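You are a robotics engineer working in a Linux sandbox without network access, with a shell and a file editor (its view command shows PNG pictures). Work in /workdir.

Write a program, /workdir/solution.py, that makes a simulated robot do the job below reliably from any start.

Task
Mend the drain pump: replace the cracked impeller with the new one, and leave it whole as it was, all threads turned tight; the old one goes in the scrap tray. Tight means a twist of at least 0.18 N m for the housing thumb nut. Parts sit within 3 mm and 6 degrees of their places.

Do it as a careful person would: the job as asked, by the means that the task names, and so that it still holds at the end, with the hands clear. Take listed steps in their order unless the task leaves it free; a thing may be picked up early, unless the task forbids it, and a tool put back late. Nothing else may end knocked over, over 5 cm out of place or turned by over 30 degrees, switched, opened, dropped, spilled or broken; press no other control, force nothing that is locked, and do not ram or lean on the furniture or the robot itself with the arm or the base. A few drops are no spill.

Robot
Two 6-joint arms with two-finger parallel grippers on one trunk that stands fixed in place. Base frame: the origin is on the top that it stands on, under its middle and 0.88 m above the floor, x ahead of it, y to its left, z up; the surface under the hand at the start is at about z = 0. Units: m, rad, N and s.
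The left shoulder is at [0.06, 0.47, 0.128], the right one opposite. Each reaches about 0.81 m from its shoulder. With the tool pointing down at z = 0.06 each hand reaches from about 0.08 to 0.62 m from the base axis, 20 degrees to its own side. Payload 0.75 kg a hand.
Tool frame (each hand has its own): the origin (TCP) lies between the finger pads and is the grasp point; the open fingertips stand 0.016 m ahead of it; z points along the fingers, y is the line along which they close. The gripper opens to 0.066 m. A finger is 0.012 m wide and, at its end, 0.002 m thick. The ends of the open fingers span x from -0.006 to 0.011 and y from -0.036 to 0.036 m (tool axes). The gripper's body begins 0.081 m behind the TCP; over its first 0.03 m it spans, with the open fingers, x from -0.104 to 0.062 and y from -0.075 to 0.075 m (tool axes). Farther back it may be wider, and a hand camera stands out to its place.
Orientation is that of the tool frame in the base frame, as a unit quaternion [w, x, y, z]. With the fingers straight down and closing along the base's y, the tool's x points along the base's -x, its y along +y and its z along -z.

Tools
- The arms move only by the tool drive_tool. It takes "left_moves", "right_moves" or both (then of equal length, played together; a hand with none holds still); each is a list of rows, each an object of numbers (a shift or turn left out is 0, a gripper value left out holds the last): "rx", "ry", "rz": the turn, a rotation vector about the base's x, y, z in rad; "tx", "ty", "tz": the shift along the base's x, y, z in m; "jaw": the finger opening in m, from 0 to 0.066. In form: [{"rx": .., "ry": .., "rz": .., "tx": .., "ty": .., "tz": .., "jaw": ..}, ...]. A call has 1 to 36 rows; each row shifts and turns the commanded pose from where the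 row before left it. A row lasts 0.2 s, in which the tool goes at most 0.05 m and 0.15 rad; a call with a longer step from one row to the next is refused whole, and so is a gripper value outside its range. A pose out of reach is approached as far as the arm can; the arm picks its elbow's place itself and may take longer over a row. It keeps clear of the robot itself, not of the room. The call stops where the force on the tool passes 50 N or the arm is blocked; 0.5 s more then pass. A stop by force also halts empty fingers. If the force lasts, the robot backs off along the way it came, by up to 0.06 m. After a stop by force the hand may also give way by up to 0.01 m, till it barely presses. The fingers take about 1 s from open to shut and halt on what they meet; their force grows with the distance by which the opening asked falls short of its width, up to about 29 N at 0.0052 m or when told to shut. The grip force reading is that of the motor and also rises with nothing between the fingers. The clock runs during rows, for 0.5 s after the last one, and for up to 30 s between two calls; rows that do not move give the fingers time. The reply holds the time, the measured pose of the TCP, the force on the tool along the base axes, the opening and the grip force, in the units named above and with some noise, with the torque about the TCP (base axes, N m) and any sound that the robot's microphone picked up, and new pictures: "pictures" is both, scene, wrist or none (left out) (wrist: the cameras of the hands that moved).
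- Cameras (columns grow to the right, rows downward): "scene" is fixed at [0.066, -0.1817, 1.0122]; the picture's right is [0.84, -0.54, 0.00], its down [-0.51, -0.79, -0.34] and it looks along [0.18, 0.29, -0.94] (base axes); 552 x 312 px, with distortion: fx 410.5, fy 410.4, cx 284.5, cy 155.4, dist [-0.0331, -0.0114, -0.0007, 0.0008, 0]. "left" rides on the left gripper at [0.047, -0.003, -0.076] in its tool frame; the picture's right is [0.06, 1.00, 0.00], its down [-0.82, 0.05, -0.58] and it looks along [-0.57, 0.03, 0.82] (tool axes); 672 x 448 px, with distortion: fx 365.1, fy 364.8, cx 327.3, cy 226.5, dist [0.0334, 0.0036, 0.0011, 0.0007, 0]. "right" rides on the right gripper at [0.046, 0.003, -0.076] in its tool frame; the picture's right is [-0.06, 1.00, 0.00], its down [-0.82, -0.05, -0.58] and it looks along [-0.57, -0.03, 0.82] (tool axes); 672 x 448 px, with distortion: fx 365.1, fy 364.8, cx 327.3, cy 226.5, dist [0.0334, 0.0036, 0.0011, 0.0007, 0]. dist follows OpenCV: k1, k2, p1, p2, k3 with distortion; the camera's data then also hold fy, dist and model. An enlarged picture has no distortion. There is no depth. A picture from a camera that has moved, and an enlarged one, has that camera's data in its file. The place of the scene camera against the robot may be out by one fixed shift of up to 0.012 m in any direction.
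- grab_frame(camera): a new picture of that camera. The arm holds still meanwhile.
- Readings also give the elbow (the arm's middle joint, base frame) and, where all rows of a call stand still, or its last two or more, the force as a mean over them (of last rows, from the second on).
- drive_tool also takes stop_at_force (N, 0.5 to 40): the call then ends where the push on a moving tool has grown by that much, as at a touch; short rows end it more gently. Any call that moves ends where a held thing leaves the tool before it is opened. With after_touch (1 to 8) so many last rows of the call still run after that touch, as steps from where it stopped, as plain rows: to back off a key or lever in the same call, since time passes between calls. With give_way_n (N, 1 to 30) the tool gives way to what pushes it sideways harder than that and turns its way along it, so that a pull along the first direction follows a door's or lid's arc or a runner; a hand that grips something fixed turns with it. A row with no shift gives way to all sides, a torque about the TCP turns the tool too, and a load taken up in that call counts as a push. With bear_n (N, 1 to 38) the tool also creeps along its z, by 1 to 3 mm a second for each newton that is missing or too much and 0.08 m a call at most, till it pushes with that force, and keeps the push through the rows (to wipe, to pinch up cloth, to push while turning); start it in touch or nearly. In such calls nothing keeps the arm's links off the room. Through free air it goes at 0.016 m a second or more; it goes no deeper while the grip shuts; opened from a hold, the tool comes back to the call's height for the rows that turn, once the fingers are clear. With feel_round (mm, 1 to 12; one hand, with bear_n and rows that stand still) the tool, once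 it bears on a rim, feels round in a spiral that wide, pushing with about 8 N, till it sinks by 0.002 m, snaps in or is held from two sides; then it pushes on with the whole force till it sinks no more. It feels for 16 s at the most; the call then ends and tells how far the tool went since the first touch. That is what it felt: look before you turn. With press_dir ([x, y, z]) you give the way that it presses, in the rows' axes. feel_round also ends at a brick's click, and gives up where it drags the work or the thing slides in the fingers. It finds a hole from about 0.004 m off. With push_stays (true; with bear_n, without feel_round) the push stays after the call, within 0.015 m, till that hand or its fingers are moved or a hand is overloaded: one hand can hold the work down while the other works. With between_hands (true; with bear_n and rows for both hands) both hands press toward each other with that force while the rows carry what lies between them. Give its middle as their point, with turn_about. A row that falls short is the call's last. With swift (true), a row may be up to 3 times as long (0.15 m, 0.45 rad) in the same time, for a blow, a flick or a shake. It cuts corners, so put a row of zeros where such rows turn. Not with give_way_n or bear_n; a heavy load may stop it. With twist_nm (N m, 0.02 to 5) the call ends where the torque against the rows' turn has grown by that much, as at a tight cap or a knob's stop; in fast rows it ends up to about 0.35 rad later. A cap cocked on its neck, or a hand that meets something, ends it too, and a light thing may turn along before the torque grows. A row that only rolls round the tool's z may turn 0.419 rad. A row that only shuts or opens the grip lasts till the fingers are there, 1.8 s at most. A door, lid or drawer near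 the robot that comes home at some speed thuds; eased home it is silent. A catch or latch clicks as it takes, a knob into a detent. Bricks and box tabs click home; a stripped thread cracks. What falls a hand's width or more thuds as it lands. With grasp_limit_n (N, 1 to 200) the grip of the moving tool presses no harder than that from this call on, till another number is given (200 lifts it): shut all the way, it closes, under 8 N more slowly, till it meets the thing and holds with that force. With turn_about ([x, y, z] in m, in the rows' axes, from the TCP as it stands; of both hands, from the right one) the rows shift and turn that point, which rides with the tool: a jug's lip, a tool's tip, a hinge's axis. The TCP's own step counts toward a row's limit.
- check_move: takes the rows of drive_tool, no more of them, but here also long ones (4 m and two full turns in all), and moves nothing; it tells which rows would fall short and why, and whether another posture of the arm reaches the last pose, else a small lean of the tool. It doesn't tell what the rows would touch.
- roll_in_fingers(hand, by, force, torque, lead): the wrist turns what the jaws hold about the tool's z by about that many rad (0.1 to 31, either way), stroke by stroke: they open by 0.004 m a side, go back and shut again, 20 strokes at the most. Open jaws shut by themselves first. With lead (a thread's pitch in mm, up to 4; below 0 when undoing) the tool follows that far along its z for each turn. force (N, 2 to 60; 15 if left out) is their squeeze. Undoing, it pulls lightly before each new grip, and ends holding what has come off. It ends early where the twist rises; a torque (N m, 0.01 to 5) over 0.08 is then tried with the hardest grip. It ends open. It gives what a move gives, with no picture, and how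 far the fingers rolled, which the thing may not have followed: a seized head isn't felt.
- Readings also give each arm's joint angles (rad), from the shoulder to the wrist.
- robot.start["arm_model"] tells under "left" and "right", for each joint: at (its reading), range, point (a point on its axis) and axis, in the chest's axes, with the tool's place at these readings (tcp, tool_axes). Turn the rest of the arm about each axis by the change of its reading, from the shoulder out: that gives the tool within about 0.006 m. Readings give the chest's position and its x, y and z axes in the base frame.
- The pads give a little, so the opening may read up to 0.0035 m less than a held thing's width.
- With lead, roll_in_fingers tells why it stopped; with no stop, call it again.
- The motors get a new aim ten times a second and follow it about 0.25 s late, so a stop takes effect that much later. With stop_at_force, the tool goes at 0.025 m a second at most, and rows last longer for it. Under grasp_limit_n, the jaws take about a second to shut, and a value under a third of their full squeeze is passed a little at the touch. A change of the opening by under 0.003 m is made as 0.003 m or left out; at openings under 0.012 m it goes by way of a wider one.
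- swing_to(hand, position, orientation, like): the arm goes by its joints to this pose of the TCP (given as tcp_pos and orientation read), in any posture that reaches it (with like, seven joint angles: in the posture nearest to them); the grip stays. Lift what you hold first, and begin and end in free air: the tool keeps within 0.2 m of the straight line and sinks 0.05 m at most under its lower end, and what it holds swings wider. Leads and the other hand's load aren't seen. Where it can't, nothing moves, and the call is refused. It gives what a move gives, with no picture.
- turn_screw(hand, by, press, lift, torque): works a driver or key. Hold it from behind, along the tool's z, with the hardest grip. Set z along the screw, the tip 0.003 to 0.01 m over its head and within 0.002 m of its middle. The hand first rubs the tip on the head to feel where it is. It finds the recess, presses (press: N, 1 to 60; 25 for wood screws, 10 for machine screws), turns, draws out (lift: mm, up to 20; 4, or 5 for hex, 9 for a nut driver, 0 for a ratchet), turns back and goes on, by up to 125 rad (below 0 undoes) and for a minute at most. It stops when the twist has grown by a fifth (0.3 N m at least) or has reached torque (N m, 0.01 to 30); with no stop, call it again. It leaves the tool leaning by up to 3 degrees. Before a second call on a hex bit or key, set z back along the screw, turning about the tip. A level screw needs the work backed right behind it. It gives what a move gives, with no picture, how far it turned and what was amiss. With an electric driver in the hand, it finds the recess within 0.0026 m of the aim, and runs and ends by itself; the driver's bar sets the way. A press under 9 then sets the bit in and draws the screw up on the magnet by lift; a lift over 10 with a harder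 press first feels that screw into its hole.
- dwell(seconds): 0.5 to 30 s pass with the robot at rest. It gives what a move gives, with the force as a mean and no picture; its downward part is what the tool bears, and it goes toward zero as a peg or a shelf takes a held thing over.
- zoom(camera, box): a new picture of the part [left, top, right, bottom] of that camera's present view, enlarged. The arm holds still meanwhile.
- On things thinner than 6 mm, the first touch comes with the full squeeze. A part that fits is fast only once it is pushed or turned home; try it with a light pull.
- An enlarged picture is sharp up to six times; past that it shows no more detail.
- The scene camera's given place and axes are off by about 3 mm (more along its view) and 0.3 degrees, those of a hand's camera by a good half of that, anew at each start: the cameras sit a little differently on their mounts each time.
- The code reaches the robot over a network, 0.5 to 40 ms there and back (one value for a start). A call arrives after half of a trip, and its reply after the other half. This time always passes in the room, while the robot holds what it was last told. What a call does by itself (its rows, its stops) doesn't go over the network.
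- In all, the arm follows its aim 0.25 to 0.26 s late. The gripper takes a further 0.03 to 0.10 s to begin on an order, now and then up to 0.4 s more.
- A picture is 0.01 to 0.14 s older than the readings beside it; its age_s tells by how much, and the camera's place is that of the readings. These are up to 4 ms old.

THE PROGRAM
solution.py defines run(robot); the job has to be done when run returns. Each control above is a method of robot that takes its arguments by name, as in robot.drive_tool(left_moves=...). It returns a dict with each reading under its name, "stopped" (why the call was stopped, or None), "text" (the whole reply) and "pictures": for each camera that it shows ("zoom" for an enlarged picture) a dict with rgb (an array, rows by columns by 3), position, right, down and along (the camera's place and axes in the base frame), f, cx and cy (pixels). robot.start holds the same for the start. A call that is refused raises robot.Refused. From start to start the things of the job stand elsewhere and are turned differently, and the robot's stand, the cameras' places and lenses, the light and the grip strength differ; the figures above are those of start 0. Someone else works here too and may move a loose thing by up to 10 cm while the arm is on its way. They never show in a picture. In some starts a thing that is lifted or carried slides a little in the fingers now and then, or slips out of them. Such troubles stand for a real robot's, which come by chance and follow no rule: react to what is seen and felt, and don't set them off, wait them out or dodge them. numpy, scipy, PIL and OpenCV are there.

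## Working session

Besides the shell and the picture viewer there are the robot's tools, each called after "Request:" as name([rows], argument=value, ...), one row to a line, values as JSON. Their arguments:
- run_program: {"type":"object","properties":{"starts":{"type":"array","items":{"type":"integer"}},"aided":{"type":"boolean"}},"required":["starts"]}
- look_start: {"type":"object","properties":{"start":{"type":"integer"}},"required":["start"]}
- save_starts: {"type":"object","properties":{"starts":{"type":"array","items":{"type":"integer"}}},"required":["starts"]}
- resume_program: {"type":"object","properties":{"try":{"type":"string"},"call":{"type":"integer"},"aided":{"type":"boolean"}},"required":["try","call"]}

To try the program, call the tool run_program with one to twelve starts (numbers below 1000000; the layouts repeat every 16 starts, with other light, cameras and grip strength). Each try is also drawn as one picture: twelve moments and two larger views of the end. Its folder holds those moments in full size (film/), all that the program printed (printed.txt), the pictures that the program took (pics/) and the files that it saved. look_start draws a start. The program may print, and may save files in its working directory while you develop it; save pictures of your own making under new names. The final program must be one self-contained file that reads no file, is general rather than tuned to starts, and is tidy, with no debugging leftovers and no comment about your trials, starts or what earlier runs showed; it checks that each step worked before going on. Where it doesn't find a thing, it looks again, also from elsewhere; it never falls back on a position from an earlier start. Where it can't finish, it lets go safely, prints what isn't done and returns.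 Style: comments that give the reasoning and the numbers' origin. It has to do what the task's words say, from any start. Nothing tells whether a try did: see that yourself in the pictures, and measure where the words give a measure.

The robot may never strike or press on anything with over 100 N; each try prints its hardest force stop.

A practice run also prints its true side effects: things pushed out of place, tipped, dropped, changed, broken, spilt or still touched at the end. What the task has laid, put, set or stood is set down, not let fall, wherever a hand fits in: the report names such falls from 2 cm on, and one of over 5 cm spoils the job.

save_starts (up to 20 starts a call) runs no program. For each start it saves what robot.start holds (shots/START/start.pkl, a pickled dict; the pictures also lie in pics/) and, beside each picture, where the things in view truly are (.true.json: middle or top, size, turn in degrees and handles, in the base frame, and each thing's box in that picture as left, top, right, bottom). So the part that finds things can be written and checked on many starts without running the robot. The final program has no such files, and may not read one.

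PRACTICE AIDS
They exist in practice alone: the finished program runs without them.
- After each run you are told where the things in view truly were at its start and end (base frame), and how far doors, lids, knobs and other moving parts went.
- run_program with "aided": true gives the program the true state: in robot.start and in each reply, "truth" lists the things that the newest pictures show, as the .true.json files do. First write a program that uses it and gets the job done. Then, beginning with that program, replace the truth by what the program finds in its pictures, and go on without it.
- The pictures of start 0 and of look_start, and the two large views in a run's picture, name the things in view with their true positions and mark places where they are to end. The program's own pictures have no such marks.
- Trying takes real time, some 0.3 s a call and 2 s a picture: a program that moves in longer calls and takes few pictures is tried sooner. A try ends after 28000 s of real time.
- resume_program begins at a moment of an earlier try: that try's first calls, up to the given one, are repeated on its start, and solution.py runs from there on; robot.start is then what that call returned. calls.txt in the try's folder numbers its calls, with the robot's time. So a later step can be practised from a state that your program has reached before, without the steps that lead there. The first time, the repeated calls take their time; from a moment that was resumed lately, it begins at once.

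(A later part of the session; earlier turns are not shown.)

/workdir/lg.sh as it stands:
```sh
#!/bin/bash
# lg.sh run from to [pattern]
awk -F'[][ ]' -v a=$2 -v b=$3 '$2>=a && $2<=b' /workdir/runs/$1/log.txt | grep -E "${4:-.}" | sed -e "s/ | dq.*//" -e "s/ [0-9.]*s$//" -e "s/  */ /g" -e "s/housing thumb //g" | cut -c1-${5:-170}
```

Request:
run_program(starts=[48,49,50,52,53,55,56,57,58,60,62,63])

```text
start 48: the program ran to its end; ended at 2250 s after 1897 calls; force stops 0; side effects: none; picture: runs/027_start48/film.png
truly, at the start (base frame, m): pump housing middle [0.23, 0.055, 0.125], turned -90.0 degrees; new impeller middle [0.436, 0.214, 0.02], turned -155.0 degrees; housing thumb nut middle [0.25, 0.102, 0.108], turned -90.0 degrees; housing thumb nut middle [0.25, 0.008, 0.108], turned -90.0 degrees; drainer scrap top [0.265, -0.105, 0.016], turned -90.0 degrees; large coin middle [0.478, -0.482, 0.545], turned 0.0 degrees; large coin middle [0.481, -0.451, 0.545], turned -88.0 degrees; coin dish middle [0.493, -0.487, 0.546], turned -95.0 degrees; large coin middle [0.484, -0.416, 0.545], turned -82.0 degrees; ticket printer switch middle [0.475, -0.516, 0.078], turned to 40.0 degrees (shut 0.0, open 40.0); large coin middle [0.516, -0.458, 0.545], turned -160.0 degrees; drain pump motor middle [0.25, 0.055, 0.064], turned -90.0 degrees; large coin middle [0.518, -0.424, 0.545], turned -110.0 degrees; print key middle [0.518, -0.474, 0.098], slid to -0.0 (shut 0.0, open 0.003); wash card middle [0.246, -0.535, 0.001], turned -175.0 degrees; wash card middle [0.376, -0.524, 0.001], turned -98.0 degrees
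truly, at the end (base frame, m): pump housing middle [0.229, 0.053, 0.125], turned -90.0 degrees; housing thumb nut middle [0.248, 0.101, 0.108], turned -76.0 degrees; housing thumb nut middle [0.249, 0.007, 0.108], turned 52.0 degrees; cracked impeller middle [0.272, -0.097, 0.027], turned -118.0 degrees; drainer scrap top [0.265, -0.105, 0.016], turned -90.0 degrees; wash card middle [0.246, -0.535, 0.001], turned -175.0 degrees; ticket printer switch middle [0.475, -0.516, 0.078], turned to 40.0 degrees (shut 0.0, open 40.0); wash card middle [0.376, -0.524, 0.001], turned -98.0 degrees; print key middle [0.518, -0.474, 0.098], slid to -0.0 (shut 0.0, open 0.003); scrap tray middle [0.265, -0.105, 0.024], turned -90.0 degrees; ticket printer lid middle [0.593, -0.474, 0.101], turned to -0.0 degrees (shut 0.0, open 100.0); sealer time dial middle [0.541, 0.526, 0.027], turned to 180.0 degrees (shut 0.0, open 180.0); ticket roll middle [0.594, -0.474, 0.063], turned 90.0 degrees; large coin middle [0.484, -0.416, 0.545], turned -82.0 degrees; drain pump motor middle [0.249, 0.054, 0.064], turned -89.0 degrees; large coin middle [0.481, -0.451, 0.545], turned -88.0 degrees
truly, parts that move: ticket printer switch turns from 0 (shut) to 40 (open) degrees: 40 at the start, 40 to 40 on the way, 40 at the end; print key slides from 0 (shut) to 3 (open) mm: -0 at the start, -0 to -0 on the way, -0 at the end; ticket printer lid turns from 0 (shut) to 100 (open) degrees: -0 at the start, -0 to -0 on the way, -0 at the end; token counter switch turns from 0 (shut) to 40 (open) degrees: -0 at the start, -0 to -0 on the way, -0 at the end; sealer time dial turns from 0 (shut) to 180 (open) degrees: 180 at the start, 180 to 180 on the way, 180 at the end; token counter weighing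 pan slides from -2 (shut) to 24 (open) mm: 0 at the start, 0 to 0 on the way, 0 at the end; counter zero key slides from 0 (shut) to 3 (open) mm: -0 at the start, -0 to -0 on the way, -0 at the end
Setback: the right thumb nut slipped out.
Setback: the hand does not get to its place.
The left thumb nut is down to 0.3 mm and took 0.32 N m.
Setback: a stop (stopped in row 1 (right hand): the held thing left the tool; the commanded pose is now the measured one).
Setback: a stop (stopped in row 1 (right hand): the held thing left the tool; the commanded pose is now the measured one).
Setback: a stop (stopped in row 1 (right hand): the held thing left the tool; the commanded pose is now the measured one).
Setback: a stop (stopped in row 1 (right hand): the held thing left the tool; the commanded pose is now the measured one).
Setback: a stop (stopped in row 1 (right hand): the held thing left the tool; the commanded pose is now the measured one).
Setback: a stop (stopped in row 1 (right hand): the held thing left the tool; the commanded pose is now the measured one).
Given up: a stop (stopped in row 1 (right hand): the held thing left the tool; the commanded pose is now the measured one). Not done: fasten the right thumb nut; check the tray for the cracked impeller

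start 49: the program ran to its end; ended at 1728 s after 1236 calls; force stops 0; side effects: none; picture: runs/027_start49/film.png
truly, at the start (base frame, m): pump housing middle [0.237, 0.058, 0.12], turned -92.0 degrees; new impeller middle [0.454, 0.19, 0.019], turned 131.0 degrees; housing thumb nut middle [0.26, 0.104, 0.103], turned -92.0 degrees; housing thumb nut middle [0.256, 0.01, 0.103], turned -92.0 degrees; cracked impeller middle [0.258, 0.057, 0.108], turned -92.0 degrees; drainer scrap top [0.266, -0.103, 0.011], turned -92.0 degrees; drain pump motor middle [0.258, 0.057, 0.059], turned -92.0 degrees; scrap tray middle [0.266, -0.103, 0.02], turned -92.0 degrees; order card middle [0.467, 0.028, 0.536], turned 178.0 degrees; drain pump work board middle [0.341, 0.014, 0.001], turned -92.0 degrees; bag of socks middle [0.583, 0.199, 0.543]; counter zero key middle [0.504, -0.201, 0.028], slid to -0.0 (shut 0.0, open 0.003); drain pump leaflet middle [0.618, 0.172, 0.128], turned -92.0 degrees; token counter switch middle [0.495, -0.236, 0.024], turned to -0.0 degrees (shut 0.0, open 40.0); token counter weighing pan middle [0.583, -0.187, 0.08], slid to 0.0 (shut -0.002, open 0.024); peg tray middle [0.623, 0.047, 0.55], turned -92.0 degrees
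truly, at the end (base frame, m): pump housing middle [0.238, 0.057, 0.12], turned -93.0 degrees; new impeller middle [0.258, 0.057, 0.108], turned 88.0 degrees; housing thumb nut middle [0.26, 0.104, 0.103], turned -100.0 degrees; housing thumb nut middle [0.256, 0.01, 0.103], turned -161.0 degrees; cracked impeller middle [0.273, -0.102, 0.023], turned -122.0 degrees; drainer scrap top [0.266, -0.103, 0.011], turned -92.0 degrees; wash card middle [0.228, -0.532, -0.004], turned -177.0 degrees; ticket printer switch middle [0.458, -0.524, 0.073], turned to 40.0 degrees (shut 0.0, open 40.0); print key middle [0.502, -0.484, 0.093], slid to -0.0 (shut 0.0, open 0.003); wash card middle [0.358, -0.528, -0.004], turned -100.0 degrees; token counter switch middle [0.495, -0.236, 0.024], turned to -0.0 degrees (shut 0.0, open 40.0); ticket printer lid middle [0.577, -0.487, 0.096], turned to -0.0 degrees (shut 0.0, open 100.0); scrap tray middle [0.266, -0.103, 0.02], turned -92.0 degrees; counter zero key middle [0.504, -0.201, 0.028], slid to -0.0 (shut 0.0, open 0.003); ticket roll middle [0.578, -0.487, 0.059], turned 88.0 degrees; drain pump motor middle [0.258, 0.057, 0.059], turned -93.0 degrees
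truly, parts that move: counter zero key slides from 0 (shut) to 3 (open) mm: -0 at the start, -0 to -0 on the way, -0 at the end; token counter switch turns from 0 (shut) to 40 (open) degrees: -0 at the start, -0 to -0 on the way, -0 at the end; token counter weighing pan slides from -2 (shut) to 24 (open) mm: 0 at the start, 0 to 0 on the way, 0 at the end; ticket printer lid turns from 0 (shut) to 100 (open) degrees: -0 at the start, -0 to -0 on the way, -0 at the end; sealer time dial turns from 0 (shut) to 180 (open) degrees: 120 at the start, 120 to 120 on the way, 120 at the end; ticket printer switch turns from 0 (shut) to 40 (open) degrees: 40 at the start, 40 to 40 on the way, 40 at the end; sealer arm turns from 0 (shut) to 20 (open) degrees: -0 at the start, -0 to -0 on the way, -0 at the end; print key slides from 0 (shut) to 3 (open) mm: -0 at the start, -0 to -0 on the way, -0 at the end
The left thumb nut is down to -0.2 mm and took 0.28 N m.
The right thumb nut is down to 1.0 mm and took 0.34 N m.
The pump is mended.

start 50: the program ran to its end; ended at 1760 s after 1261 calls; force stops 0; side effects: none; picture: runs/027_start50/film.png
truly, at the start (base frame, m): pump housing middle [0.21, 0.079, 0.119], turned -90.0 degrees; new impeller middle [0.327, 0.081, 0.018], turned -91.0 degrees; housing thumb nut middle [0.231, 0.126, 0.102], turned -90.0 degrees; housing thumb nut middle [0.23, 0.032, 0.102], turned -90.0 degrees; drainer scrap top [0.244, -0.081, 0.01], turned -90.0 degrees; large coin middle [0.431, -0.471, 0.539], turned 6.0 degrees; large coin middle [0.43, -0.439, 0.539], turned -82.0 degrees; coin dish middle [0.446, -0.473, 0.54], turned -89.0 degrees; large coin middle [0.43, -0.404, 0.539], turned -76.0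 degrees; small coin middle [0.461, -0.473, 0.539], turned -110.0 degrees; large coin middle [0.466, -0.442, 0.539], turned -154.0 degrees; large coin middle [0.464, -0.408, 0.539], turned -104.0 degrees; ticket printer switch middle [0.451, -0.495, 0.072], turned to 40.0 degrees (shut 0.0, open 40.0); print key middle [0.494, -0.453, 0.093], slid to -0.0 (shut 0.0, open 0.003); drain pump motor middle [0.23, 0.079, 0.058], turned -90.0 degrees; order card middle [0.44, 0.057, 0.536], turned 180.0 degrees
truly, at the end (base frame, m): pump housing middle [0.209, 0.079, 0.119], turned -91.0 degrees; housing thumb nut middle [0.23, 0.126, 0.102], turned -79.0 degrees; housing thumb nut middle [0.229, 0.032, 0.102], turned 160.0 degrees; cracked impeller middle [0.245, -0.084, 0.022], turned -81.0 degrees; drainer scrap top [0.244, -0.082, 0.01], turned -90.0 degrees; ticket printer switch middle [0.451, -0.495, 0.072], turned to 40.0 degrees (shut 0.0, open 40.0); print key middle [0.494, -0.453, 0.093], slid to -0.0 (shut 0.0, open 0.003); wash card middle [0.221, -0.511, -0.005], turned -175.0 degrees; wash card middle [0.351, -0.502, -0.005], turned -98.0 degrees; ticket printer lid middle [0.569, -0.454, 0.095], turned to -0.0 degrees (shut 0.0, open 100.0); large coin middle [0.43, -0.404, 0.539], turned -76.0 degrees; large coin middle [0.43, -0.439, 0.539], turned -82.0 degrees; large coin middle [0.431, -0.471, 0.539], turned 6.0 degrees; ticket roll middle [0.57, -0.454, 0.058], turned 90.0 degrees; coin dish middle [0.446, -0.473, 0.54], turned -89.0 degrees; large coin middle [0.464, -0.408, 0.539], turned -104.0 degrees
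truly, parts that move: ticket printer switch turns from 0 (shut) to 40 (open) degrees: 40 at the start, 40 to 40 on the way, 40 at the end; print key slides from 0 (shut) to 3 (open) mm: -0 at the start, -0 to -0 on the way, -0 at the end; ticket printer lid turns from 0 (shut) to 100 (open) degrees: -0 at the start, -0 to -0 on the way, -0 at the end; token counter switch turns from 0 (shut) to 40 (open) degrees: -0 at the start, -0 to -0 on the way, -0 at the end; counter zero key slides from 0 (shut) to 3 (open) mm: -0 at the start, -0 to -0 on the way, -0 at the end; sealer time dial turns from 0 (shut) to 180 (open) degrees: 120 at the start, 120 to 120 on the way, 120 at the end; token counter weighing pan slides from -2 (shut) to 24 (open) mm: 0 at the start, 0 to 0 on the way, 0 at the end
Setback: the new impeller is not where it was.
The left thumb nut is down to 0.7 mm and took 0.33 N m.
The right thumb nut is down to 0.2 mm and took 0.30 N m.
The pump is mended.

start 52: the program ran to its end; ended at 1719 s after 1215 calls; force stops 0; side effects: none; picture: runs/027_start52/film.png
truly, at the start (base frame, m): pump housing middle [0.196, 0.082, 0.118], turned -90.0 degrees; new impeller middle [0.326, 0.091, 0.016], turned -139.0 degrees; housing thumb nut middle [0.216, 0.128, 0.101], turned -90.0 degrees; housing thumb nut middle [0.216, 0.034, 0.101], turned -90.0 degrees; drainer scrap top [0.23, -0.079, 0.009], turned -90.0 degrees; ticket printer switch middle [0.437, -0.492, 0.07], turned to 40.0 degrees (shut 0.0, open 40.0); order card middle [0.426, 0.06, 0.534], turned 180.0 degrees; print key middle [0.479, -0.45, 0.091], slid to -0.0 (shut 0.0, open 0.003); drain pump motor middle [0.216, 0.081, 0.057], turned -90.0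 degrees; wash card middle [0.337, -0.499, -0.007], turned -98.0 degrees; ticket printer lid middle [0.554, -0.451, 0.094], turned to -0.0 degrees (shut 0.0, open 100.0); clothes peg jaw middle [0.533, 0.091, 0.541], turned to -0.0 degrees (shut 0.0, open 16.0); clothes peg middle [0.54, 0.087, 0.541], turned -93.0 degrees; drain pump work board middle [0.301, 0.041, -0.001], turned -90.0 degrees; clothes peg jaw middle [0.556, 0.091, 0.541], turned to -0.0 degrees (shut 0.0, open 16.0); drain pump leaflet middle [0.572, 0.209, 0.125], turned -90.0 degrees
truly, at the end (base frame, m): pump housing middle [0.196, 0.081, 0.118], turned -91.0 degrees; housing thumb nut middle [0.217, 0.128, 0.101], turned -99.0 degrees; housing thumb nut middle [0.216, 0.034, 0.101], turned 139.0 degrees; cracked impeller middle [0.232, -0.079, 0.02], turned -80.0 degrees; drainer scrap top [0.23, -0.079, 0.009], turned -90.0 degrees; ticket printer switch middle [0.437, -0.492, 0.07], turned to 40.0 degrees (shut 0.0, open 40.0); print key middle [0.479, -0.45, 0.091], slid to -0.0 (shut 0.0, open 0.003); wash card middle [0.337, -0.499, -0.007], turned -98.0 degrees; wash card middle [0.207, -0.508, -0.007], turned -175.0 degrees; ticket printer lid middle [0.554, -0.451, 0.094], turned to -0.0 degrees (shut 0.0, open 100.0); ticket roll middle [0.555, -0.451, 0.056], turned 90.0 degrees; token counter switch middle [0.464, -0.203, 0.022], turned to -0.0 degrees (shut 0.0, open 40.0); sealer time dial middle [0.511, 0.549, 0.02], turned to 120.0 degrees (shut 0.0, open 180.0); drain pump motor middle [0.216, 0.081, 0.057], turned -90.0 degrees; counter zero key middle [0.471, -0.168, 0.026], slid to -0.0 (shut 0.0, open 0.003); drain pump leaflet middle [0.572, 0.209, 0.125], turned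 -90.0 degrees
truly, parts that move: ticket printer switch turns from 0 (shut) to 40 (open) degrees: 40 at the start, 40 to 40 on the way, 40 at the end; print key slides from 0 (shut) to 3 (open) mm: -0 at the start, -0 to -0 on the way, -0 at the end; ticket printer lid turns from 0 (shut) to 100 (open) degrees: -0 at the start, -0 to -0 on the way, -0 at the end; clothes peg jaw turns from 0 (shut) to 16 (open) degrees: -0 at the start, -0 to -0 on the way, -0 at the end; clothes peg jaw turns from 0 (shut) to 16 (open) degrees: -0 at the start, -0 to -0 on the way, -0 at the end; token counter switch turns from 0 (shut) to 40 (open) degrees: -0 at the start, -0 to -0 on the way, -0 at the end; clothes peg jaw turns from 0 (shut) to 16 (open) degrees: -0 at the start, -0 to -0 on the way, -0 at the end; counter zero key slides from 0 (shut) to 3 (open) mm: -0 at the start, -0 to -0 on the way, -0 at the end
The left thumb nut is down to 0.2 mm and took 0.33 N m.
The right thumb nut is down to 0.4 mm and took 0.38 N m.
The pump is mended.

start 53: the program ran to its end; ended at 1751 s after 1249 calls; force stops 0; side effects: none; picture: runs/027_start53/film.png
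truly, at the start (base frame, m): pump housing middle [0.255, 0.011, 0.118], turned -92.0 degrees; new impeller middle [0.414, 0.139, 0.016], turned 135.0 degrees; housing thumb nut middle [0.277, 0.057, 0.101], turned -92.0 degrees; housing thumb nut middle [0.274, -0.037, 0.101], turned -92.0 degrees; cracked impeller middle [0.275, 0.01, 0.105], turned -92.0 degrees; drainer scrap top [0.285, -0.15, 0.009], turned -92.0 degrees; scrap tray middle [0.285, -0.15, 0.017], turned -92.0 degrees; drain pump motor middle [0.275, 0.01, 0.057], turned -92.0 degrees; drain pump work board middle [0.359, -0.032, -0.001], turned -92.0 degrees; sponge middle [0.489, -0.147, 0.549]; order card middle [0.484, -0.016, 0.534], turned 178.0 degrees; drain pump leaflet middle [0.638, 0.122, 0.125], turned -93.0 degrees; counter zero key middle [0.524, -0.246, 0.026], slid to -0.0 (shut 0.0, open 0.003); token counter switch middle [0.516, -0.281, 0.022], turned to -0.0 degrees (shut 0.0, open 40.0); token counter weighing pan middle [0.603, -0.23, 0.078], slid to 0.0 (shut -0.002, open 0.024); folded tea towel middle [0.565, -0.309, 0.541], turned -91.0 degrees
truly, at the end (base frame, m): pump housing middle [0.255, 0.01, 0.118], turned -92.0 degrees; new impeller middle [0.275, 0.01, 0.105], turned 87.0 degrees; housing thumb nut middle [0.277, 0.057, 0.101], turned -58.0 degrees; housing thumb nut middle [0.274, -0.037, 0.101], turned -138.0 degrees; cracked impeller middle [0.288, -0.147, 0.02], turned -121.0 degrees; drainer scrap top [0.285, -0.15, 0.009], turned -92.0 degrees; wash card middle [0.251, -0.579, -0.007], turned -177.0 degrees; scrap tray middle [0.285, -0.15, 0.017], turned -92.0 degrees; print key middle [0.525, -0.528, 0.091], slid to -0.0 (shut 0.0, open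 0.003); ticket printer switch middle [0.482, -0.569, 0.07], turned to 40.0 degrees (shut 0.0, open 40.0); wash card middle [0.382, -0.573, -0.007], turned -100.0 degrees; token counter switch middle [0.516, -0.281, 0.022], turned to -0.0 degrees (shut 0.0, open 40.0); counter zero key middle [0.524, -0.246, 0.026], slid to -0.0 (shut 0.0, open 0.003); weighing tray middle [0.291, 0.67, -0.001], turned -92.0 degrees; ticket printer lid middle [0.6, -0.53, 0.094], turned to -0.0 degrees (shut 0.0, open 100.0); sealer time dial middle [0.581, 0.471, 0.02], turned to 60.0 degrees (shut 0.0, open 180.0)
truly, parts that move: counter zero key slides from 0 (shut) to 3 (open) mm: -0 at the start, -0 to -0 on the way, -0 at the end; token counter switch turns from 0 (shut) to 40 (open) degrees: -0 at the start, -0 to -0 on the way, -0 at the end; token counter weighing pan slides from -2 (shut) to 24 (open) mm: 0 at the start, 0 to 0 on the way, 0 at the end; ticket printer switch turns from 0 (shut) to 40 (open) degrees: 40 at the start, 40 to 40 on the way, 40 at the end; print key slides from 0 (shut) to 3 (open) mm: -0 at the start, -0 to -0 on the way, -0 at the end; ticket printer lid turns from 0 (shut) to 100 (open) degrees: -0 at the start, -0 to -0 on the way, -0 at the end; sealer time dial turns from 0 (shut) to 180 (open) degrees: 60 at the start, 60 to 60 on the way, 60 at the end
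Setback: the left thumb nut is not where it was.
The left thumb nut is down to 0.2 mm and took 0.33 N m.
The right thumb nut is down to 0.4 mm and took 0.30 N m.
The pump is mended.

start 55: the program ran to its end; ended at 1704 s after 1223 calls; force stops 0; side effects: none; picture: runs/027_start55/film.png
truly, at the start (base frame, m): pump housing middle [0.258, 0.001, 0.125], turned -89.0 degrees; new impeller middle [0.462, 0.13, 0.023], turned 72.0 degrees; housing thumb nut middle [0.277, 0.049, 0.108], turned -89.0 degrees; housing thumb nut middle [0.279, -0.045, 0.108], turned -89.0 degrees; cracked impeller middle [0.278, 0.002, 0.113], turned -89.0 degrees; drainer scrap top [0.297, -0.158, 0.016], turned -89.0 degrees; drain pump motor middle [0.278, 0.002, 0.064], turned -89.0 degrees; scrap tray middle [0.297, -0.158, 0.024], turned -89.0 degrees; drain pump work board middle [0.364, -0.036, 0.006], turned -89.0 degrees; sponge middle [0.496, -0.143, 0.556]; counter zero key middle [0.54, -0.24, 0.033], slid to -0.0 (shut 0.0, open 0.003); token counter switch middle [0.534, -0.276, 0.029], turned to -0.0 degrees (shut 0.0, open 40.0); drain pump leaflet middle [0.63, 0.14, 0.133], turned -89.0 degrees; token counter weighing pan middle [0.618, -0.221, 0.085], slid to 0.0 (shut -0.002, open 0.024); folded tea towel middle [0.585, -0.301, 0.548], turned -88.0 degrees
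truly, at the end (base frame, m): pump housing middle [0.255, 0.0, 0.125], turned -88.0 degrees; housing thumb nut middle [0.275, 0.047, 0.108], turned -174.0 degrees; housing thumb nut middle [0.278, -0.047, 0.108], turned 161.0 degrees; cracked impeller middle [0.298, -0.157, 0.027], turned -138.0 degrees; drainer scrap top [0.297, -0.158, 0.016], turned -89.0 degrees; wash card middle [0.287, -0.588, 0.001], turned -174.0 degrees; scrap tray middle [0.297, -0.158, 0.024], turned -89.0 degrees; wash card middle [0.417, -0.575, 0.001], turned -97.0 degrees; ticket printer switch middle [0.516, -0.565, 0.078], turned to 40.0 degrees (shut 0.0, open 40.0); print key middle [0.557, -0.522, 0.098], slid to -0.0 (shut 0.0, open 0.003); token counter switch middle [0.534, -0.276, 0.029], turned to -0.0 degrees (shut 0.0, open 40.0); sealer time dial middle [0.558, 0.478, 0.027], turned to 180.0 degrees (shut 0.0, open 180.0); weighing tray middle [0.258, 0.661, 0.006], turned -89.0 degrees; counter zero key middle [0.54, -0.24, 0.033], slid to -0.0 (shut 0.0, open 0.003); ticket printer lid middle [0.633, -0.52, 0.101], turned to -0.0 degrees (shut 0.0, open 100.0); token counter weighing pan middle [0.618, -0.221, 0.085], slid to 0.0 (shut -0.002, open 0.024)
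truly, parts that move: counter zero key slides from 0 (shut) to 3 (open) mm: -0 at the start, -0 to -0 on the way, -0 at the end; token counter switch turns from 0 (shut) to 40 (open) degrees: -0 at the start, -0 to -0 on the way, -0 at the end; token counter weighing pan slides from -2 (shut) to 24 (open) mm: 0 at the start, 0 to 0 on the way, 0 at the end; print key slides from 0 (shut) to 3 (open) mm: -0 at the start, -0 to -0 on the way, -0 at the end; ticket printer lid turns from 0 (shut) to 100 (open) degrees: -0 at the start, -0 to -0 on the way, -0 at the end; sealer time dial turns from 0 (shut) to 180 (open) degrees: 180 at the start, 180 to 180 on the way, 180 at the end; ticket printer switch turns from 0 (shut) to 40 (open) degrees: 40 at the start, 40 to 40 on the way, 40 at the end; sealer arm turns from 0 (shut) to 20 (open) degrees: -0 at the start, -0 to -0 on the way, -0 at the end
The left thumb nut is down to 0.7 mm and took 0.33 N m.
The right thumb nut is down to -0.1 mm and took 0.35 N m.
The pump is mended.

start 56: the program ran to its end; ended at 1098 s after 770 calls; force stops 0; side effects: none; picture: runs/027_start56/film.png
truly, at the start (base frame, m): pump housing middle [0.253, 0.009, 0.121], turned -92.0 degrees; new impeller middle [0.448, 0.142, 0.02], turned -83.0 degrees; housing thumb nut middle [0.275, 0.055, 0.104], turned -92.0 degrees; housing thumb nut middle [0.271, -0.039, 0.104], turned -92.0 degrees; cracked impeller middle [0.273, 0.008, 0.109], turned -92.0 degrees; drainer scrap top [0.282, -0.152, 0.012], turned -92.0 degrees; drain pump motor middle [0.273, 0.008, 0.06], turned -92.0 degrees; sponge middle [0.482, -0.149, 0.553]; scrap tray middle [0.282, -0.152, 0.021], turned -92.0 degrees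; order card middle [0.482, -0.019, 0.538], turned 178.0 degrees; drain pump work board middle [0.357, -0.035, 0.002], turned -92.0 degrees; counter zero key middle [0.52, -0.249, 0.029], slid to -0.0 (shut 0.0, open 0.003); folded tea towel middle [0.562, -0.312, 0.545], turned -91.0 degrees; token counter switch middle [0.512, -0.284, 0.026], turned to -0.0 degrees (shut 0.0, open 40.0); folded tea towel middle [0.562, -0.311, 0.561], turned -94.0 degrees; token counter weighing pan middle [0.599, -0.234, 0.082], slid to 0.0 (shut -0.002, open 0.024)
truly, at the end (base frame, m): pump housing middle [0.437, 0.339, 0.046], turned -140.0 degrees; new impeller middle [0.273, 0.009, 0.109], turned -92.0 degrees; housing thumb nut middle [0.224, 0.269, 0.003], turned -37.0 degrees; housing thumb nut middle [0.211, -0.284, 0.003], turned 180.0 degrees; cracked impeller middle [0.281, -0.151, 0.024], turned -122.0 degrees; drainer scrap top [0.282, -0.152, 0.012], turned -92.0 degrees; scrap tray middle [0.282, -0.152, 0.021], turned -92.0 degrees; wash card middle [0.246, -0.581, -0.003], turned -177.0 degrees; print key middle [0.521, -0.531, 0.095], slid to -0.0 (shut 0.0, open 0.003); ticket printer switch middle [0.477, -0.572, 0.074], turned to 40.0 degrees (shut 0.0, open 40.0); token counter switch middle [0.512, -0.284, 0.026], turned to -0.0 degrees (shut 0.0, open 40.0); wash card middle [0.377, -0.576, -0.003], turned -100.0 degrees; counter zero key middle [0.52, -0.249, 0.029], slid to -0.0 (shut 0.0, open 0.003); weighing tray middle [0.292, 0.668, 0.002], turned -92.0 degrees; sealer time dial middle [0.581, 0.467, 0.023], turned to 120.0 degrees (shut 0.0, open 180.0); token counter weighing pan middle [0.599, -0.234, 0.082], slid to 0.0 (shut -0.002, open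 0.024)
truly, parts that move: counter zero key slides from 0 (shut) to 3 (open) mm: -0 at the start, -0 to -0 on the way, -0 at the end; token counter switch turns from 0 (shut) to 40 (open) degrees: -0 at the start, -0 to -0 on the way, -0 at the end; token counter weighing pan slides from -2 (shut) to 24 (open) mm: 0 at the start, 0 to 0 on the way, 0 at the end; print key slides from 0 (shut) to 3 (open) mm: -0 at the start, -0 to -0 on the way, -0 at the end; ticket printer switch turns from 0 (shut) to 40 (open) degrees: 40 at the start, 40 to 40 on the way, 40 at the end; ticket printer lid turns from 0 (shut) to 100 (open) degrees: -0 at the start, -0 to -0 on the way, -0 at the end; sealer time dial turns from 0 (shut) to 180 (open) degrees: 120 at the start, 120 to 120 on the way, 120 at the end
Setback: the new impeller is not where it was.
Setback: the housing slipped out.
Setback: a stop (stopped in row 1 (left hand): the held thing left the tool; the commanded pose is now the measured one).
Setback: the housing slipped out.
Given up: the housing is nowhere to be seen. Not done: put on the housing; fasten the left thumb nut; fasten the right thumb nut; check the tray for the cracked impeller

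start 57: the program ran to its end; ended at 1831 s after 1357 calls; force stops 0; side effects: none; picture: runs/027_start57/film.png
truly, at the start (base frame, m): pump housing middle [0.233, 0.067, 0.118], turned -90.0 degrees; new impeller middle [0.269, 0.194, 0.016], turned 160.0 degrees; housing thumb nut middle [0.253, 0.114, 0.1], turned -90.0 degrees; housing thumb nut middle [0.253, 0.02, 0.1], turned -90.0 degrees; drainer scrap top [0.268, -0.093, 0.009], turned -90.0 degrees; large coin middle [0.449, -0.405, 0.538], turned -75.0 degrees; coin dish middle [0.466, -0.473, 0.539], turned -87.0 degrees; drain pump motor middle [0.253, 0.067, 0.057], turned -90.0 degrees; ticket printer switch middle [0.478, -0.505, 0.07], turned to 40.0 degrees (shut 0.0, open 40.0); print key middle [0.52, -0.463, 0.091], slid to -0.0 (shut 0.0, open 0.003); order card middle [0.462, 0.039, 0.534], turned -178.0 degrees; wash card middle [0.248, -0.523, -0.007], turned -175.0 degrees; wash card middle [0.378, -0.513, -0.007], turned -98.0 degrees; drain pump work board middle [0.338, 0.027, -0.001], turned -90.0 degrees; bag of socks middle [0.568, 0.22, 0.542]; ticket printer lid middle [0.595, -0.463, 0.093], turned to -0.0 degrees (shut 0.0, open 100.0)
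truly, at the end (base frame, m): pump housing middle [0.232, 0.067, 0.117], turned -90.0 degrees; housing thumb nut middle [0.253, 0.114, 0.1], turned -141.0 degrees; housing thumb nut middle [0.253, 0.02, 0.1], turned -178.0 degrees; cracked impeller middle [0.265, -0.093, 0.02], turned -79.0 degrees; drainer scrap top [0.268, -0.093, 0.009], turned -90.0 degrees; wash card middle [0.248, -0.523, -0.007], turned -175.0 degrees; ticket printer switch middle [0.478, -0.505, 0.07], turned to 40.0 degrees (shut 0.0, open 40.0); print key middle [0.52, -0.463, 0.091], slid to -0.0 (shut 0.0, open 0.003); wash card middle [0.378, -0.513, -0.007], turned -98.0 degrees; large coin middle [0.449, -0.405, 0.538], turned -75.0 degrees; token counter switch middle [0.503, -0.216, 0.022], turned to -0.0 degrees (shut 0.0, open 40.0); ticket printer lid middle [0.595, -0.463, 0.093], turned to -0.0 degrees (shut 0.0, open 100.0); scrap tray middle [0.268, -0.093, 0.017], turned -90.0 degrees; coin dish middle [0.466, -0.473, 0.539], turned -87.0 degrees; counter zero key middle [0.51, -0.181, 0.026], slid to -0.0 (shut 0.0, open 0.003); sealer time dial middle [0.544, 0.537, 0.02], turned to 60.0 degrees (shut 0.0, open 180.0)
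truly, parts that move: ticket printer switch turns from 0 (shut) to 40 (open) degrees: 40 at the start, 40 to 40 on the way, 40 at the end; print key slides from 0 (shut) to 3 (open) mm: -0 at the start, -0 to -0 on the way, -0 at the end; ticket printer lid turns from 0 (shut) to 100 (open) degrees: -0 at the start, -0 to -0 on the way, -0 at the end; token counter switch turns from 0 (shut) to 40 (open) degrees: -0 at the start, -0 to -0 on the way, -0 at the end; counter zero key slides from 0 (shut) to 3 (open) mm: -0 at the start, -0 to -0 on the way, -0 at the end; token counter weighing pan slides from -2 (shut) to 24 (open) mm: 0 at the start, 0 to 0 on the way, 0 at the end; sealer time dial turns from 0 (shut) to 180 (open) degrees: 60 at the start, 60 to 60 on the way, 60 at the end; sealer arm turns from 0 (shut) to 20 (open) degrees: -0 at the start, -0 to -0 on the way, -0 at the end
The left thumb nut is down to 0.3 mm and took 0.42 N m.
Setback: the right thumb nut slipped out.
The right thumb nut is down to 0.3 mm and took 0.37 N m.
The pump is mended.

start 58: the program ran to its end; ended at 1735 s after 1228 calls; force stops 0; side effects: none; picture: runs/027_start58/film.png
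truly, at the start (base frame, m): pump housing middle [0.211, 0.053, 0.122], turned -88.0 degrees; new impeller middle [0.272, 0.214, 0.017], turned -141.0 degrees; housing thumb nut middle [0.23, 0.1, 0.105], turned -88.0 degrees; housing thumb nut middle [0.233, 0.006, 0.105], turned -88.0 degrees; drainer scrap top [0.251, -0.106, 0.013], turned -88.0 degrees; ticket printer switch middle [0.473, -0.512, 0.075], turned to 40.0 degrees (shut 0.0, open 40.0); print key middle [0.514, -0.468, 0.095], slid to -0.0 (shut 0.0, open 0.003); bag of socks middle [0.541, 0.216, 0.546]; wash card middle [0.244, -0.537, -0.002], turned -173.0 degrees; wash card middle [0.374, -0.523, -0.002], turned -96.0 degrees; drain pump leaflet middle [0.588, 0.233, 0.13], turned -88.0 degrees; drain pump motor middle [0.231, 0.053, 0.061], turned -88.0 degrees; order card middle [0.442, 0.04, 0.538], turned -178.0 degrees; face towel middle [0.526, 0.46, 0.54], its own corners [[0.379, 0.604, 0.54], [0.38, 0.333, 0.54], [0.656, 0.326, 0.54], [0.655, 0.597, 0.54]], 100% lying open; ticket printer lid middle [0.589, -0.466, 0.098], turned to -0.0 degrees (shut 0.0, open 100.0); drain pump work board middle [0.317, 0.016, 0.003], turned -88.0 degrees
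truly, at the end (base frame, m): pump housing middle [0.21, 0.053, 0.122], turned -88.0 degrees; housing thumb nut middle [0.23, 0.1, 0.105], turned -135.0 degrees; housing thumb nut middle [0.232, 0.006, 0.105], turned 142.0 degrees; cracked impeller middle [0.257, -0.105, 0.025], turned -121.0 degrees; drainer scrap top [0.251, -0.106, 0.013], turned -88.0 degrees; ticket printer switch middle [0.473, -0.512, 0.075], turned to 40.0 degrees (shut 0.0, open 40.0); print key middle [0.514, -0.468, 0.095], slid to -0.0 (shut 0.0, open 0.003); wash card middle [0.244, -0.537, -0.002], turned -173.0 degrees; wash card middle [0.374, -0.523, -0.002], turned -96.0 degrees; token counter switch middle [0.489, -0.222, 0.026], turned to -0.0 degrees (shut 0.0, open 40.0); scrap tray middle [0.251, -0.106, 0.022], turned -88.0 degrees; sealer time dial middle [0.508, 0.532, 0.024], turned to 180.0 degrees (shut 0.0, open 180.0); counter zero key middle [0.495, -0.187, 0.03], slid to -0.0 (shut 0.0, open 0.003); ticket printer lid middle [0.589, -0.466, 0.098], turned to -0.0 degrees (shut 0.0, open 100.0); ticket roll middle [0.59, -0.466, 0.061], turned 92.0 degrees; drain pump leaflet middle [0.588, 0.233, 0.13], turned -88.0 degrees
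truly, parts that move: ticket printer switch turns from 0 (shut) to 40 (open) degrees: 40 at the start, 40 to 40 on the way, 40 at the end; print key slides from 0 (shut) to 3 (open) mm: -0 at the start, -0 to -0 on the way, -0 at the end; ticket printer lid turns from 0 (shut) to 100 (open) degrees: -0 at the start, -0 to -0 on the way, -0 at the end; token counter switch turns from 0 (shut) to 40 (open) degrees: -0 at the start, -0 to -0 on the way, -0 at the end; counter zero key slides from 0 (shut) to 3 (open) mm: -0 at the start, -0 to -0 on the way, -0 at the end; token counter weighing pan slides from -2 (shut) to 24 (open) mm: 0 at the start, 0 to 0 on the way, 0 at the end; sealer time dial turns from 0 (shut) to 180 (open) degrees: 180 at the start, 180 to 180 on the way, 180 at the end; sealer arm turns from 0 (shut) to 20 (open) degrees: -0 at the start, -0 to -0 on the way, -0 at the end
The left thumb nut is down to 0.9 mm and took 0.30 N m.
The right thumb nut is down to -0.0 mm and took 0.36 N m.
The pump is mended.

start 60: the program ran to its end; ended at 1806 s after 1326 calls; force stops 0; side effects: none; picture: runs/027_start60/film.png
truly, at the start (base frame, m): pump housing middle [0.248, 0.046, 0.118], turned -94.0 degrees; new impeller middle [0.444, 0.207, 0.004], turned 71.0 degrees; housing thumb nut middle [0.272, 0.091, 0.101], turned -94.0 degrees; housing thumb nut middle [0.265, -0.002, 0.101], turned -94.0 degrees; cracked impeller middle [0.268, 0.044, 0.106], turned -94.0 degrees; drainer scrap top [0.271, -0.116, 0.009], turned -94.0 degrees; drain pump motor middle [0.268, 0.044, 0.057], turned -94.0 degrees; scrap tray middle [0.271, -0.116, 0.017], turned -94.0 degrees; drain pump work board middle [0.35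, -0.002, -0.001], turned -94.0 degrees; order card middle [0.476, 0.009, 0.534], turned 176.0 degrees; sponge middle [0.48, -0.1, 0.549]; bag of socks middle [0.594, 0.174, 0.542]; clothes peg middle [0.567, 0.027, 0.541], turned -92.0 degrees; counter zero key middle [0.506, -0.222, 0.026], slid to -0.0 (shut 0.0, open 0.003); drain pump leaflet middle [0.634, 0.139, 0.126], turned -93.0 degrees; clothes peg jaw middle [0.584, 0.031, 0.541], turned to -0.0 degrees (shut 0.0, open 16.0)
truly, at the end (base frame, m): pump housing middle [0.247, 0.046, 0.118], turned -94.0 degrees; housing thumb nut middle [0.271, 0.091, 0.101], turned -103.0 degrees; housing thumb nut middle [0.264, -0.003, 0.101], turned 58.0 degrees; cracked impeller middle [0.274, -0.118, 0.02], turned -122.0 degrees; drainer scrap top [0.271, -0.116, 0.009], turned -94.0 degrees; print key middle [0.496, -0.504, 0.091], slid to -0.0 (shut 0.0, open 0.003); wash card middle [0.22, -0.544, -0.006], turned -179.0 degrees; wash card middle [0.35, -0.543, -0.006], turned -102.0 degrees; token counter switch middle [0.496, -0.256, 0.022], turned to -0.0 degrees (shut 0.0, open 40.0); ticket printer lid middle [0.571, -0.509, 0.094], turned to -0.0 degrees (shut 0.0, open 100.0); counter zero key middle [0.506, -0.222, 0.026], slid to -0.0 (shut 0.0, open 0.003); scrap tray middle [0.271, -0.116, 0.017], turned -94.0 degrees; ticket roll middle [0.571, -0.509, 0.056], turned 86.0 degrees; token counter weighing pan middle [0.585, -0.21, 0.078], slid to 0.0 (shut -0.002, open 0.024); drain pump motor middle [0.268, 0.044, 0.057], turned -94.0 degrees; sealer time dial middle [0.593, 0.492, 0.02], turned to 60.0 degrees (shut 0.0, open 180.0)
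truly, parts that move: counter zero key slides from 0 (shut) to 3 (open) mm: -0 at the start, -0 to -0 on the way, -0 at the end; clothes peg jaw turns from 0 (shut) to 16 (open) degrees: -0 at the start, -0 to -0 on the way, -0 at the end; token counter switch turns from 0 (shut) to 40 (open) degrees: -0 at the start, -0 to -0 on the way, -0 at the end; ticket printer lid turns from 0 (shut) to 100 (open) degrees: -0 at the start, -0 to -0 on the way, -0 at the end; token counter weighing pan slides from -2 (shut) to 24 (open) mm: 0 at the start, 0 to 0 on the way, 0 at the end; sealer time dial turns from 0 (shut) to 180 (open) degrees: 60 at the start, 60 to 60 on the way, 60 at the end; ticket printer switch turns from 0 (shut) to 40 (open) degrees: 40 at the start, 40 to 40 on the way, 40 at the end; print key slides from 0 (shut) to 3 (open) mm: -0 at the start, -0 to -0 on the way, -0 at the end
Setback: the new impeller is not where it was.
The left thumb nut is down to 0.2 mm and took 0.39 N m.
The right thumb nut is down to 0.6 mm and took 0.29 N m.
The pump is mended.

start 62: the program ran to its end; ended at 1767 s after 1270 calls; force stops 0; side effects: none; picture: runs/027_start62/film.png
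truly, at the start (base frame, m): pump housing middle [0.227, 0.032, 0.121], turned -93.0 degrees; new impeller middle [0.356, -0.007, 0.02], turned 100.0 degrees; housing thumb nut middle [0.25, 0.078, 0.104], turned -93.0 degrees; housing thumb nut middle [0.244, -0.016, 0.104], turned -93.0 degrees; cracked impeller middle [0.247, 0.031, 0.109], turned -93.0 degrees; drainer scrap top [0.252, -0.13, 0.012], turned -93.0 degrees; drain pump motor middle [0.247, 0.031, 0.06], turned -93.0 degrees; scrap tray middle [0.252, -0.13, 0.021], turned -93.0 degrees; drain pump work board middle [0.329, -0.014, 0.002], turned -93.0 degrees; order card middle [0.455, -0.002, 0.537], turned 177.0 degrees; counter zero key middle [0.488, -0.232, 0.029], slid to -0.0 (shut 0.0, open 0.003); token counter switch middle [0.479, -0.267, 0.025], turned to -0.0 degrees (shut 0.0, open 40.0); token counter weighing pan middle [0.567, -0.219, 0.081], slid to 0.0 (shut -0.002, open 0.024); bag of socks middle [0.575, 0.166, 0.544]; drain pump leaflet middle [0.609, 0.139, 0.129], turned -93.0 degrees; peg tray middle [0.612, 0.013, 0.551], turned -93.0 degrees
truly, at the end (base frame, m): pump housing middle [0.225, 0.028, 0.121], turned -94.0 degrees; housing thumb nut middle [0.248, 0.074, 0.104], turned -142.0 degrees; housing thumb nut middle [0.243, -0.019, 0.104], turned -121.0 degrees; cracked impeller middle [0.257, -0.127, 0.024], turned -124.0 degrees; drainer scrap top [0.252, -0.129, 0.012], turned -94.0 degrees; print key middle [0.481, -0.515, 0.094], slid to -0.0 (shut 0.0, open 0.003); ticket printer switch middle [0.437, -0.554, 0.074], turned to 40.0 degrees (shut 0.0, open 40.0); wash card middle [0.337, -0.556, -0.003], turned -101.0 degrees; token counter switch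 middle [0.479, -0.267, 0.025], turned to -0.0 degrees (shut 0.0, open 40.0); wash card middle [0.206, -0.558, -0.003], turned -178.0 degrees; counter zero key middle [0.488, -0.232, 0.029], slid to -0.0 (shut 0.0, open 0.003); scrap tray middle [0.252, -0.129, 0.021], turned -94.0 degrees; ticket printer lid middle [0.556, -0.519, 0.097], turned to -0.0 degrees (shut 0.0, open 100.0); ticket roll middle [0.557, -0.519, 0.06], turned 87.0 degrees; token counter weighing pan middle [0.567, -0.219, 0.081], slid to 0.0 (shut -0.002, open 0.024); sealer time dial middle [0.566, 0.482, 0.023], turned to 120.0 degrees (shut 0.0, open 180.0)
truly, parts that move: counter zero key slides from 0 (shut) to 3 (open) mm: -0 at the start, -0 to -0 on the way, -0 at the end; token counter switch turns from 0 (shut) to 40 (open) degrees: -0 at the start, -0 to -0 on the way, -0 at the end; token counter weighing pan slides from -2 (shut) to 24 (open) mm: 0 at the start, 0 to 0 on the way, 0 at the end; print key slides from 0 (shut) to 3 (open) mm: -0 at the start, -0 to -0 on the way, -0 at the end; ticket printer lid turns from 0 (shut) to 100 (open) degrees: -0 at the start, -0 to -0 on the way, -0 at the end; sealer time dial turns from 0 (shut) to 180 (open) degrees: 120 at the start, 120 to 120 on the way, 120 at the end; ticket printer switch turns from 0 (shut) to 40 (open) degrees: 40 at the start, 40 to 40 on the way, 40 at the end; sealer arm turns from 0 (shut) to 20 (open) degrees: -0 at the start, -0 to -0 on the way, -0 at the end
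Setback: the housing slipped out.
The left thumb nut is down to 0.1 mm and took 0.32 N m.
The right thumb nut is down to 0.9 mm and took 0.31 N m.
The pump is mended.

start 63: the program ran to its end; ended at 1621 s after 1137 calls; force stops 0; side effects: none; picture: runs/027_start63/film.png
truly, at the start (base frame, m): pump housing middle [0.233, 0.13, 0.117], turned -88.0 degrees; new impeller middle [0.364, 0.206, 0.016], turned -132.0 degrees; housing thumb nut middle [0.251, 0.178, 0.1], turned -88.0 degrees; housing thumb nut middle [0.255, 0.084, 0.1], turned -88.0 degrees; drainer scrap top [0.275, -0.028, 0.008], turned -88.0 degrees; large coin middle [0.471, -0.432, 0.537], turned 130.0 degrees; large coin middle [0.48, -0.469, 0.537], turned -175.0 degrees; large coin middle [0.473, -0.396, 0.537], turned 10.0 degrees; coin dish middle [0.488, -0.398, 0.538], turned -85.0 degrees; large coin middle [0.469, -0.365, 0.537], turned -78.0 degrees; small coin middle [0.511, -0.463, 0.537], turned 179.0 degrees; small coin middle [0.507, -0.433, 0.537], turned 144.0 degrees; small coin middle [0.503, -0.397, 0.537], turned -106.0 degrees; large coin middle [0.467, -0.33, 0.537], turned -72.0 degrees; large coin middle [0.506, -0.366, 0.537], turned -150.0 degrees; drain pump motor middle [0.253, 0.131, 0.056], turned -88.0 degrees
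truly, at the end (base frame, m): pump housing middle [0.233, 0.13, 0.117], turned -88.0 degrees; housing thumb nut middle [0.251, 0.178, 0.1], turned -114.0 degrees; housing thumb nut middle [0.255, 0.084, 0.1], turned -115.0 degrees; cracked impeller middle [0.269, -0.033, 0.02], turned -59.0 degrees; drainer scrap top [0.274, -0.028, 0.008], turned -88.0 degrees; wash card middle [0.272, -0.459, -0.007], turned -173.0 degrees; wash card middle [0.401, -0.443, -0.007], turned -96.0 degrees; ticket printer switch middle [0.501, -0.431, 0.07], turned to 40.0 degrees (shut 0.0, open 40.0); print key middle [0.541, -0.388, 0.09], slid to -0.0 (shut 0.0, open 0.003); drain pump motor middle [0.253, 0.131, 0.056], turned -88.0 degrees; large coin middle [0.469, -0.365, 0.537], turned -78.0 degrees; large coin middle [0.473, -0.396, 0.537], turned 10.0 degrees; large coin middle [0.471, -0.432, 0.537], turned 130.0 degrees; large coin middle [0.467, -0.33, 0.537], turned -72.0 degrees; coin dish middle [0.488, -0.398, 0.538], turned -85.0 degrees; large coin middle [0.48, -0.469, 0.537], turned -175.0 degrees
truly, parts that move: ticket printer switch turns from 0 (shut) to 40 (open) degrees: 40 at the start, 40 to 40 on the way, 40 at the end; print key slides from 0 (shut) to 3 (open) mm: -0 at the start, -0 to -0 on the way, -0 at the end; ticket printer lid turns from 0 (shut) to 100 (open) degrees: -0 at the start, -0 to -0 on the way, -0 at the end; counter zero key slides from 0 (shut) to 3 (open) mm: -0 at the start, -0 to -0 on the way, -0 at the end; token counter switch turns from 0 (shut) to 40 (open) degrees: -0 at the start, -0 to -0 on the way, -0 at the end; token counter weighing pan slides from -2 (shut) to 24 (open) mm: 0 at the start, 0 to 0 on the way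, 0 at the end; sealer time dial turns from 0 (shut) to 180 (open) degrees: 120 at the start, 120 to 120 on the way, 120 at the end
The left thumb nut is down to -0.2 mm and took 0.33 N m.
The right thumb nut is down to 1.0 mm and took 0.32 N m.
The pump is mended.
```

```bash
cd /workdir && rm -rf src_027 && cp -r src src_027 && ./lg.sh 027_start56 560 790 "PRINT|STOPP|plan|found|heard|grip|CHECK|hold|lower" 150; for s in 48 57 62; do echo == $s; ./lg.sh 027_start$s 0 3000 "PRINT|heard|CHECK|grip" 90; done
```

```text
[579 898] ## lower True [-0.8 1.7 -6.8] [0.4 0.6 0.1] 7.4
[581 899] ## hold new impeller [ -7.5 -0.1 -31. ] yaw 61.9 tilt 16.6
[610 923] ## lower False [-0.4 -0.1 2.1] [-1.7 -0.6 0. ] 1.0
[612 924] ## hold new impeller [ -7.4 -0. -30.8] yaw 62.1 tilt 15.1
[617 929] ## lower True [-0.6 0.3 -5.5] [ 0.4 0.4 -0.1] 11.6
[619 930] ## hold new impeller [ -7.4 -0. -30.7] yaw 62.3 tilt 14.9
[623 934] ## heard: snap
[626 936] ## hold new impeller [ -7.8 -0.1 -30.7] yaw 62.5 tilt 16.7
[631 940] ## CHECKPOINT 6 put_on housing
[631 940] ## plan housing left [394. 316. 54.] yaw 17 lean 0 | [273. 5. 149.] yaw 16 lean 0 |
[631 940] ## plan housing left [394. 316. 54.] yaw 17 lean 0 | [273. 5. 149.] yaw 16 lean 0 |
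[646 958] ## grip housing 0.0302
[650 964] PRINT Setback: the housing slipped out.
[651 965] ## STOPPED stopped in row 1 (left hand): the held thing left the tool; the commanded pose is now the measured one
[652 966] PRINT Setback: a stop (stopped in row 1 (left hand): the held thing left the tool; the commanded pose is now the measured one).
[666 983] ## found housing [392.2 315.5 -5.6] yaw 2.3 tilt 1.0 []
[666 983] ## plan housing left [395. 316. 53.] yaw 20 lean 1 | [273. 5. 149.] yaw 16 lean 0 |
[666 983] ## plan housing left [395. 316. 53.] yaw 20 lean 1 | [273. 5. 149.] yaw 16 lean 0 |
[683 999] ## grip housing 0.0302
[689 1005] ## hold housing [ -3.4 0.2 -57.5] yaw -17.7 tilt 0.4
[690 1008] ## STOPPED stopped in row 5 (left hand): the held thing left the tool; the commanded pose is now the measured one
[691 1009] PRINT Setback: the housing slipped out.
[766 1089] PRINT Given up: the housing is nowhere to be seen. Not done: put on the housing; fasten the left thumb nut; fasten the right thumb nut; che
== 48
[0 0] ## CHECKPOINT 0 survey pump
[38 62] ## CHECKPOINT 1 take_off left thumb nut
[145 312] ## grip left thumb nut 0.0242
[175 348] ## CHECKPOINT 2 take_off right thumb nut
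[306 615] ## grip right thumb nut 0.0242
[317 632] PRINT Setback: the right thumb nut slipped out.
[362 679] ## grip right thumb nut 0.0242
[394 718] ## CHECKPOINT 3 take_off housing
[418 746] ## grip housing 0.0304
[451 786] ## CHECKPOINT 4 scrap cracked impeller
[498 835] PRINT Setback: the hand does not get to its place.
[539 878] ## grip cracked impeller 0.0115
[541 880] ## heard: pop
[578 923] ## CHECKPOINT 5 put_on new impeller
[598 948] ## grip new impeller 0.0117
[667 1013] ## heard: snap
[675 1019] ## CHECKPOINT 6 put_on housing
[692 1040] ## grip housing 0.0306
[740 1087] ## CHECKPOINT 7 fasten left thumb nut
[759 1107] ## grip left thumb nut 0.0239
[1015 1431] PRINT The left thumb nut is down to 0.3 mm and took 0.32 N m.
[1015 1431] ## CHECKPOINT 8 fasten right thumb nut
[1046 1465] ## grip right thumb nut 0.0242
[1238 1658] PRINT Setback: a stop (stopped in row 1 (right hand): the held thing left the 
[1240 1660] PRINT Setback: a stop (stopped in row 1 (right hand): the held thing left the 
[1570 1956] PRINT Setback: a stop (stopped in row 1 (right hand): the held thing left the 
[1629 2007] PRINT Setback: a stop (stopped in row 1 (right hand): the held thing left the 
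[1758 2123] PRINT Setback: a stop (stopped in row 1 (right hand): the held thing left the 
[1889 2239] PRINT Setback: a stop (stopped in row 1 (right hand): the held thing left the 
[1889 2239] PRINT Given up: a stop (stopped in row 1 (right hand): the held thing left the
== 57
[0 0] ## CHECKPOINT 0 survey pump
[38 62] ## CHECKPOINT 1 take_off left thumb nut
[142 310] ## grip left thumb nut 0.0238
[172 348] ## CHECKPOINT 2 take_off right thumb nut
[311 625] ## grip right thumb nut 0.024
[340 661] ## CHECKPOINT 3 take_off housing
[364 690] ## grip housing 0.0302
[392 724] ## CHECKPOINT 4 scrap cracked impeller
[434 773] ## grip cracked impeller 0.0118
[435 774] ## heard: pop
[466 810] ## CHECKPOINT 5 put_on new impeller
[483 831] ## grip new impeller 0.0115
[552 896] ## heard: snap
[560 903] ## CHECKPOINT 6 put_on housing
[575 920] ## grip housing 0.0302
[639 982] ## CHECKPOINT 7 fasten left thumb nut
[664 1007] ## grip left thumb nut 0.0238
[969 1373] PRINT The left thumb nut is down to 0.3 mm and took 0.42 N m.
[969 1373] ## CHECKPOINT 8 fasten right thumb nut
[989 1398] ## grip right thumb nut 0.0235
[999 1412] ## heard: thud
[1000 1413] PRINT Setback: the right thumb nut slipped out.
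[1025 1439] ## grip right thumb nut 0.0235
[1341 1810] PRINT The right thumb nut is down to 0.3 mm and took 0.37 N m.
[1341 1810] ## CHECKPOINT 9 keep_scrapped cracked impeller
[1353 1824] PRINT The pump is mended.
== 62
[0 0] ## CHECKPOINT 0 survey pump
[44 69] ## CHECKPOINT 1 take_off left thumb nut
[162 325] ## grip left thumb nut 0.0237
[196 368] ## CHECKPOINT 2 take_off right thumb nut
[326 640] ## grip right thumb nut 0.0239
[354 677] ## CHECKPOINT 3 take_off housing
[385 711] ## grip housing 0.0304
[414 747] ## CHECKPOINT 4 scrap cracked impeller
[456 793] ## grip cracked impeller 0.012
[458 796] ## heard: pop
[489 832] ## CHECKPOINT 5 put_on new impeller
[512 856] ## grip new impeller 0.0117
[583 927] ## heard: snap
[592 934] ## CHECKPOINT 6 put_on housing
[609 956] ## grip housing 0.0304
[617 965] PRINT Setback: the housing slipped out.
[645 998] ## grip housing 0.0304
[703 1052] ## CHECKPOINT 7 fasten left thumb nut
[719 1070] ## grip left thumb nut 0.0239
[1039 1444] PRINT The left thumb nut is down to 0.1 mm and took 0.32 N m.
[1039 1444] ## CHECKPOINT 8 fasten right thumb nut
[1060 1470] ## grip right thumb nut 0.0234
[1254 1747] PRINT The right thumb nut is down to 0.9 mm and took 0.31 N m.
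[1254 1747] ## CHECKPOINT 9 keep_scrapped cracked impeller
[1266 1761] PRINT The pump is mended.
```

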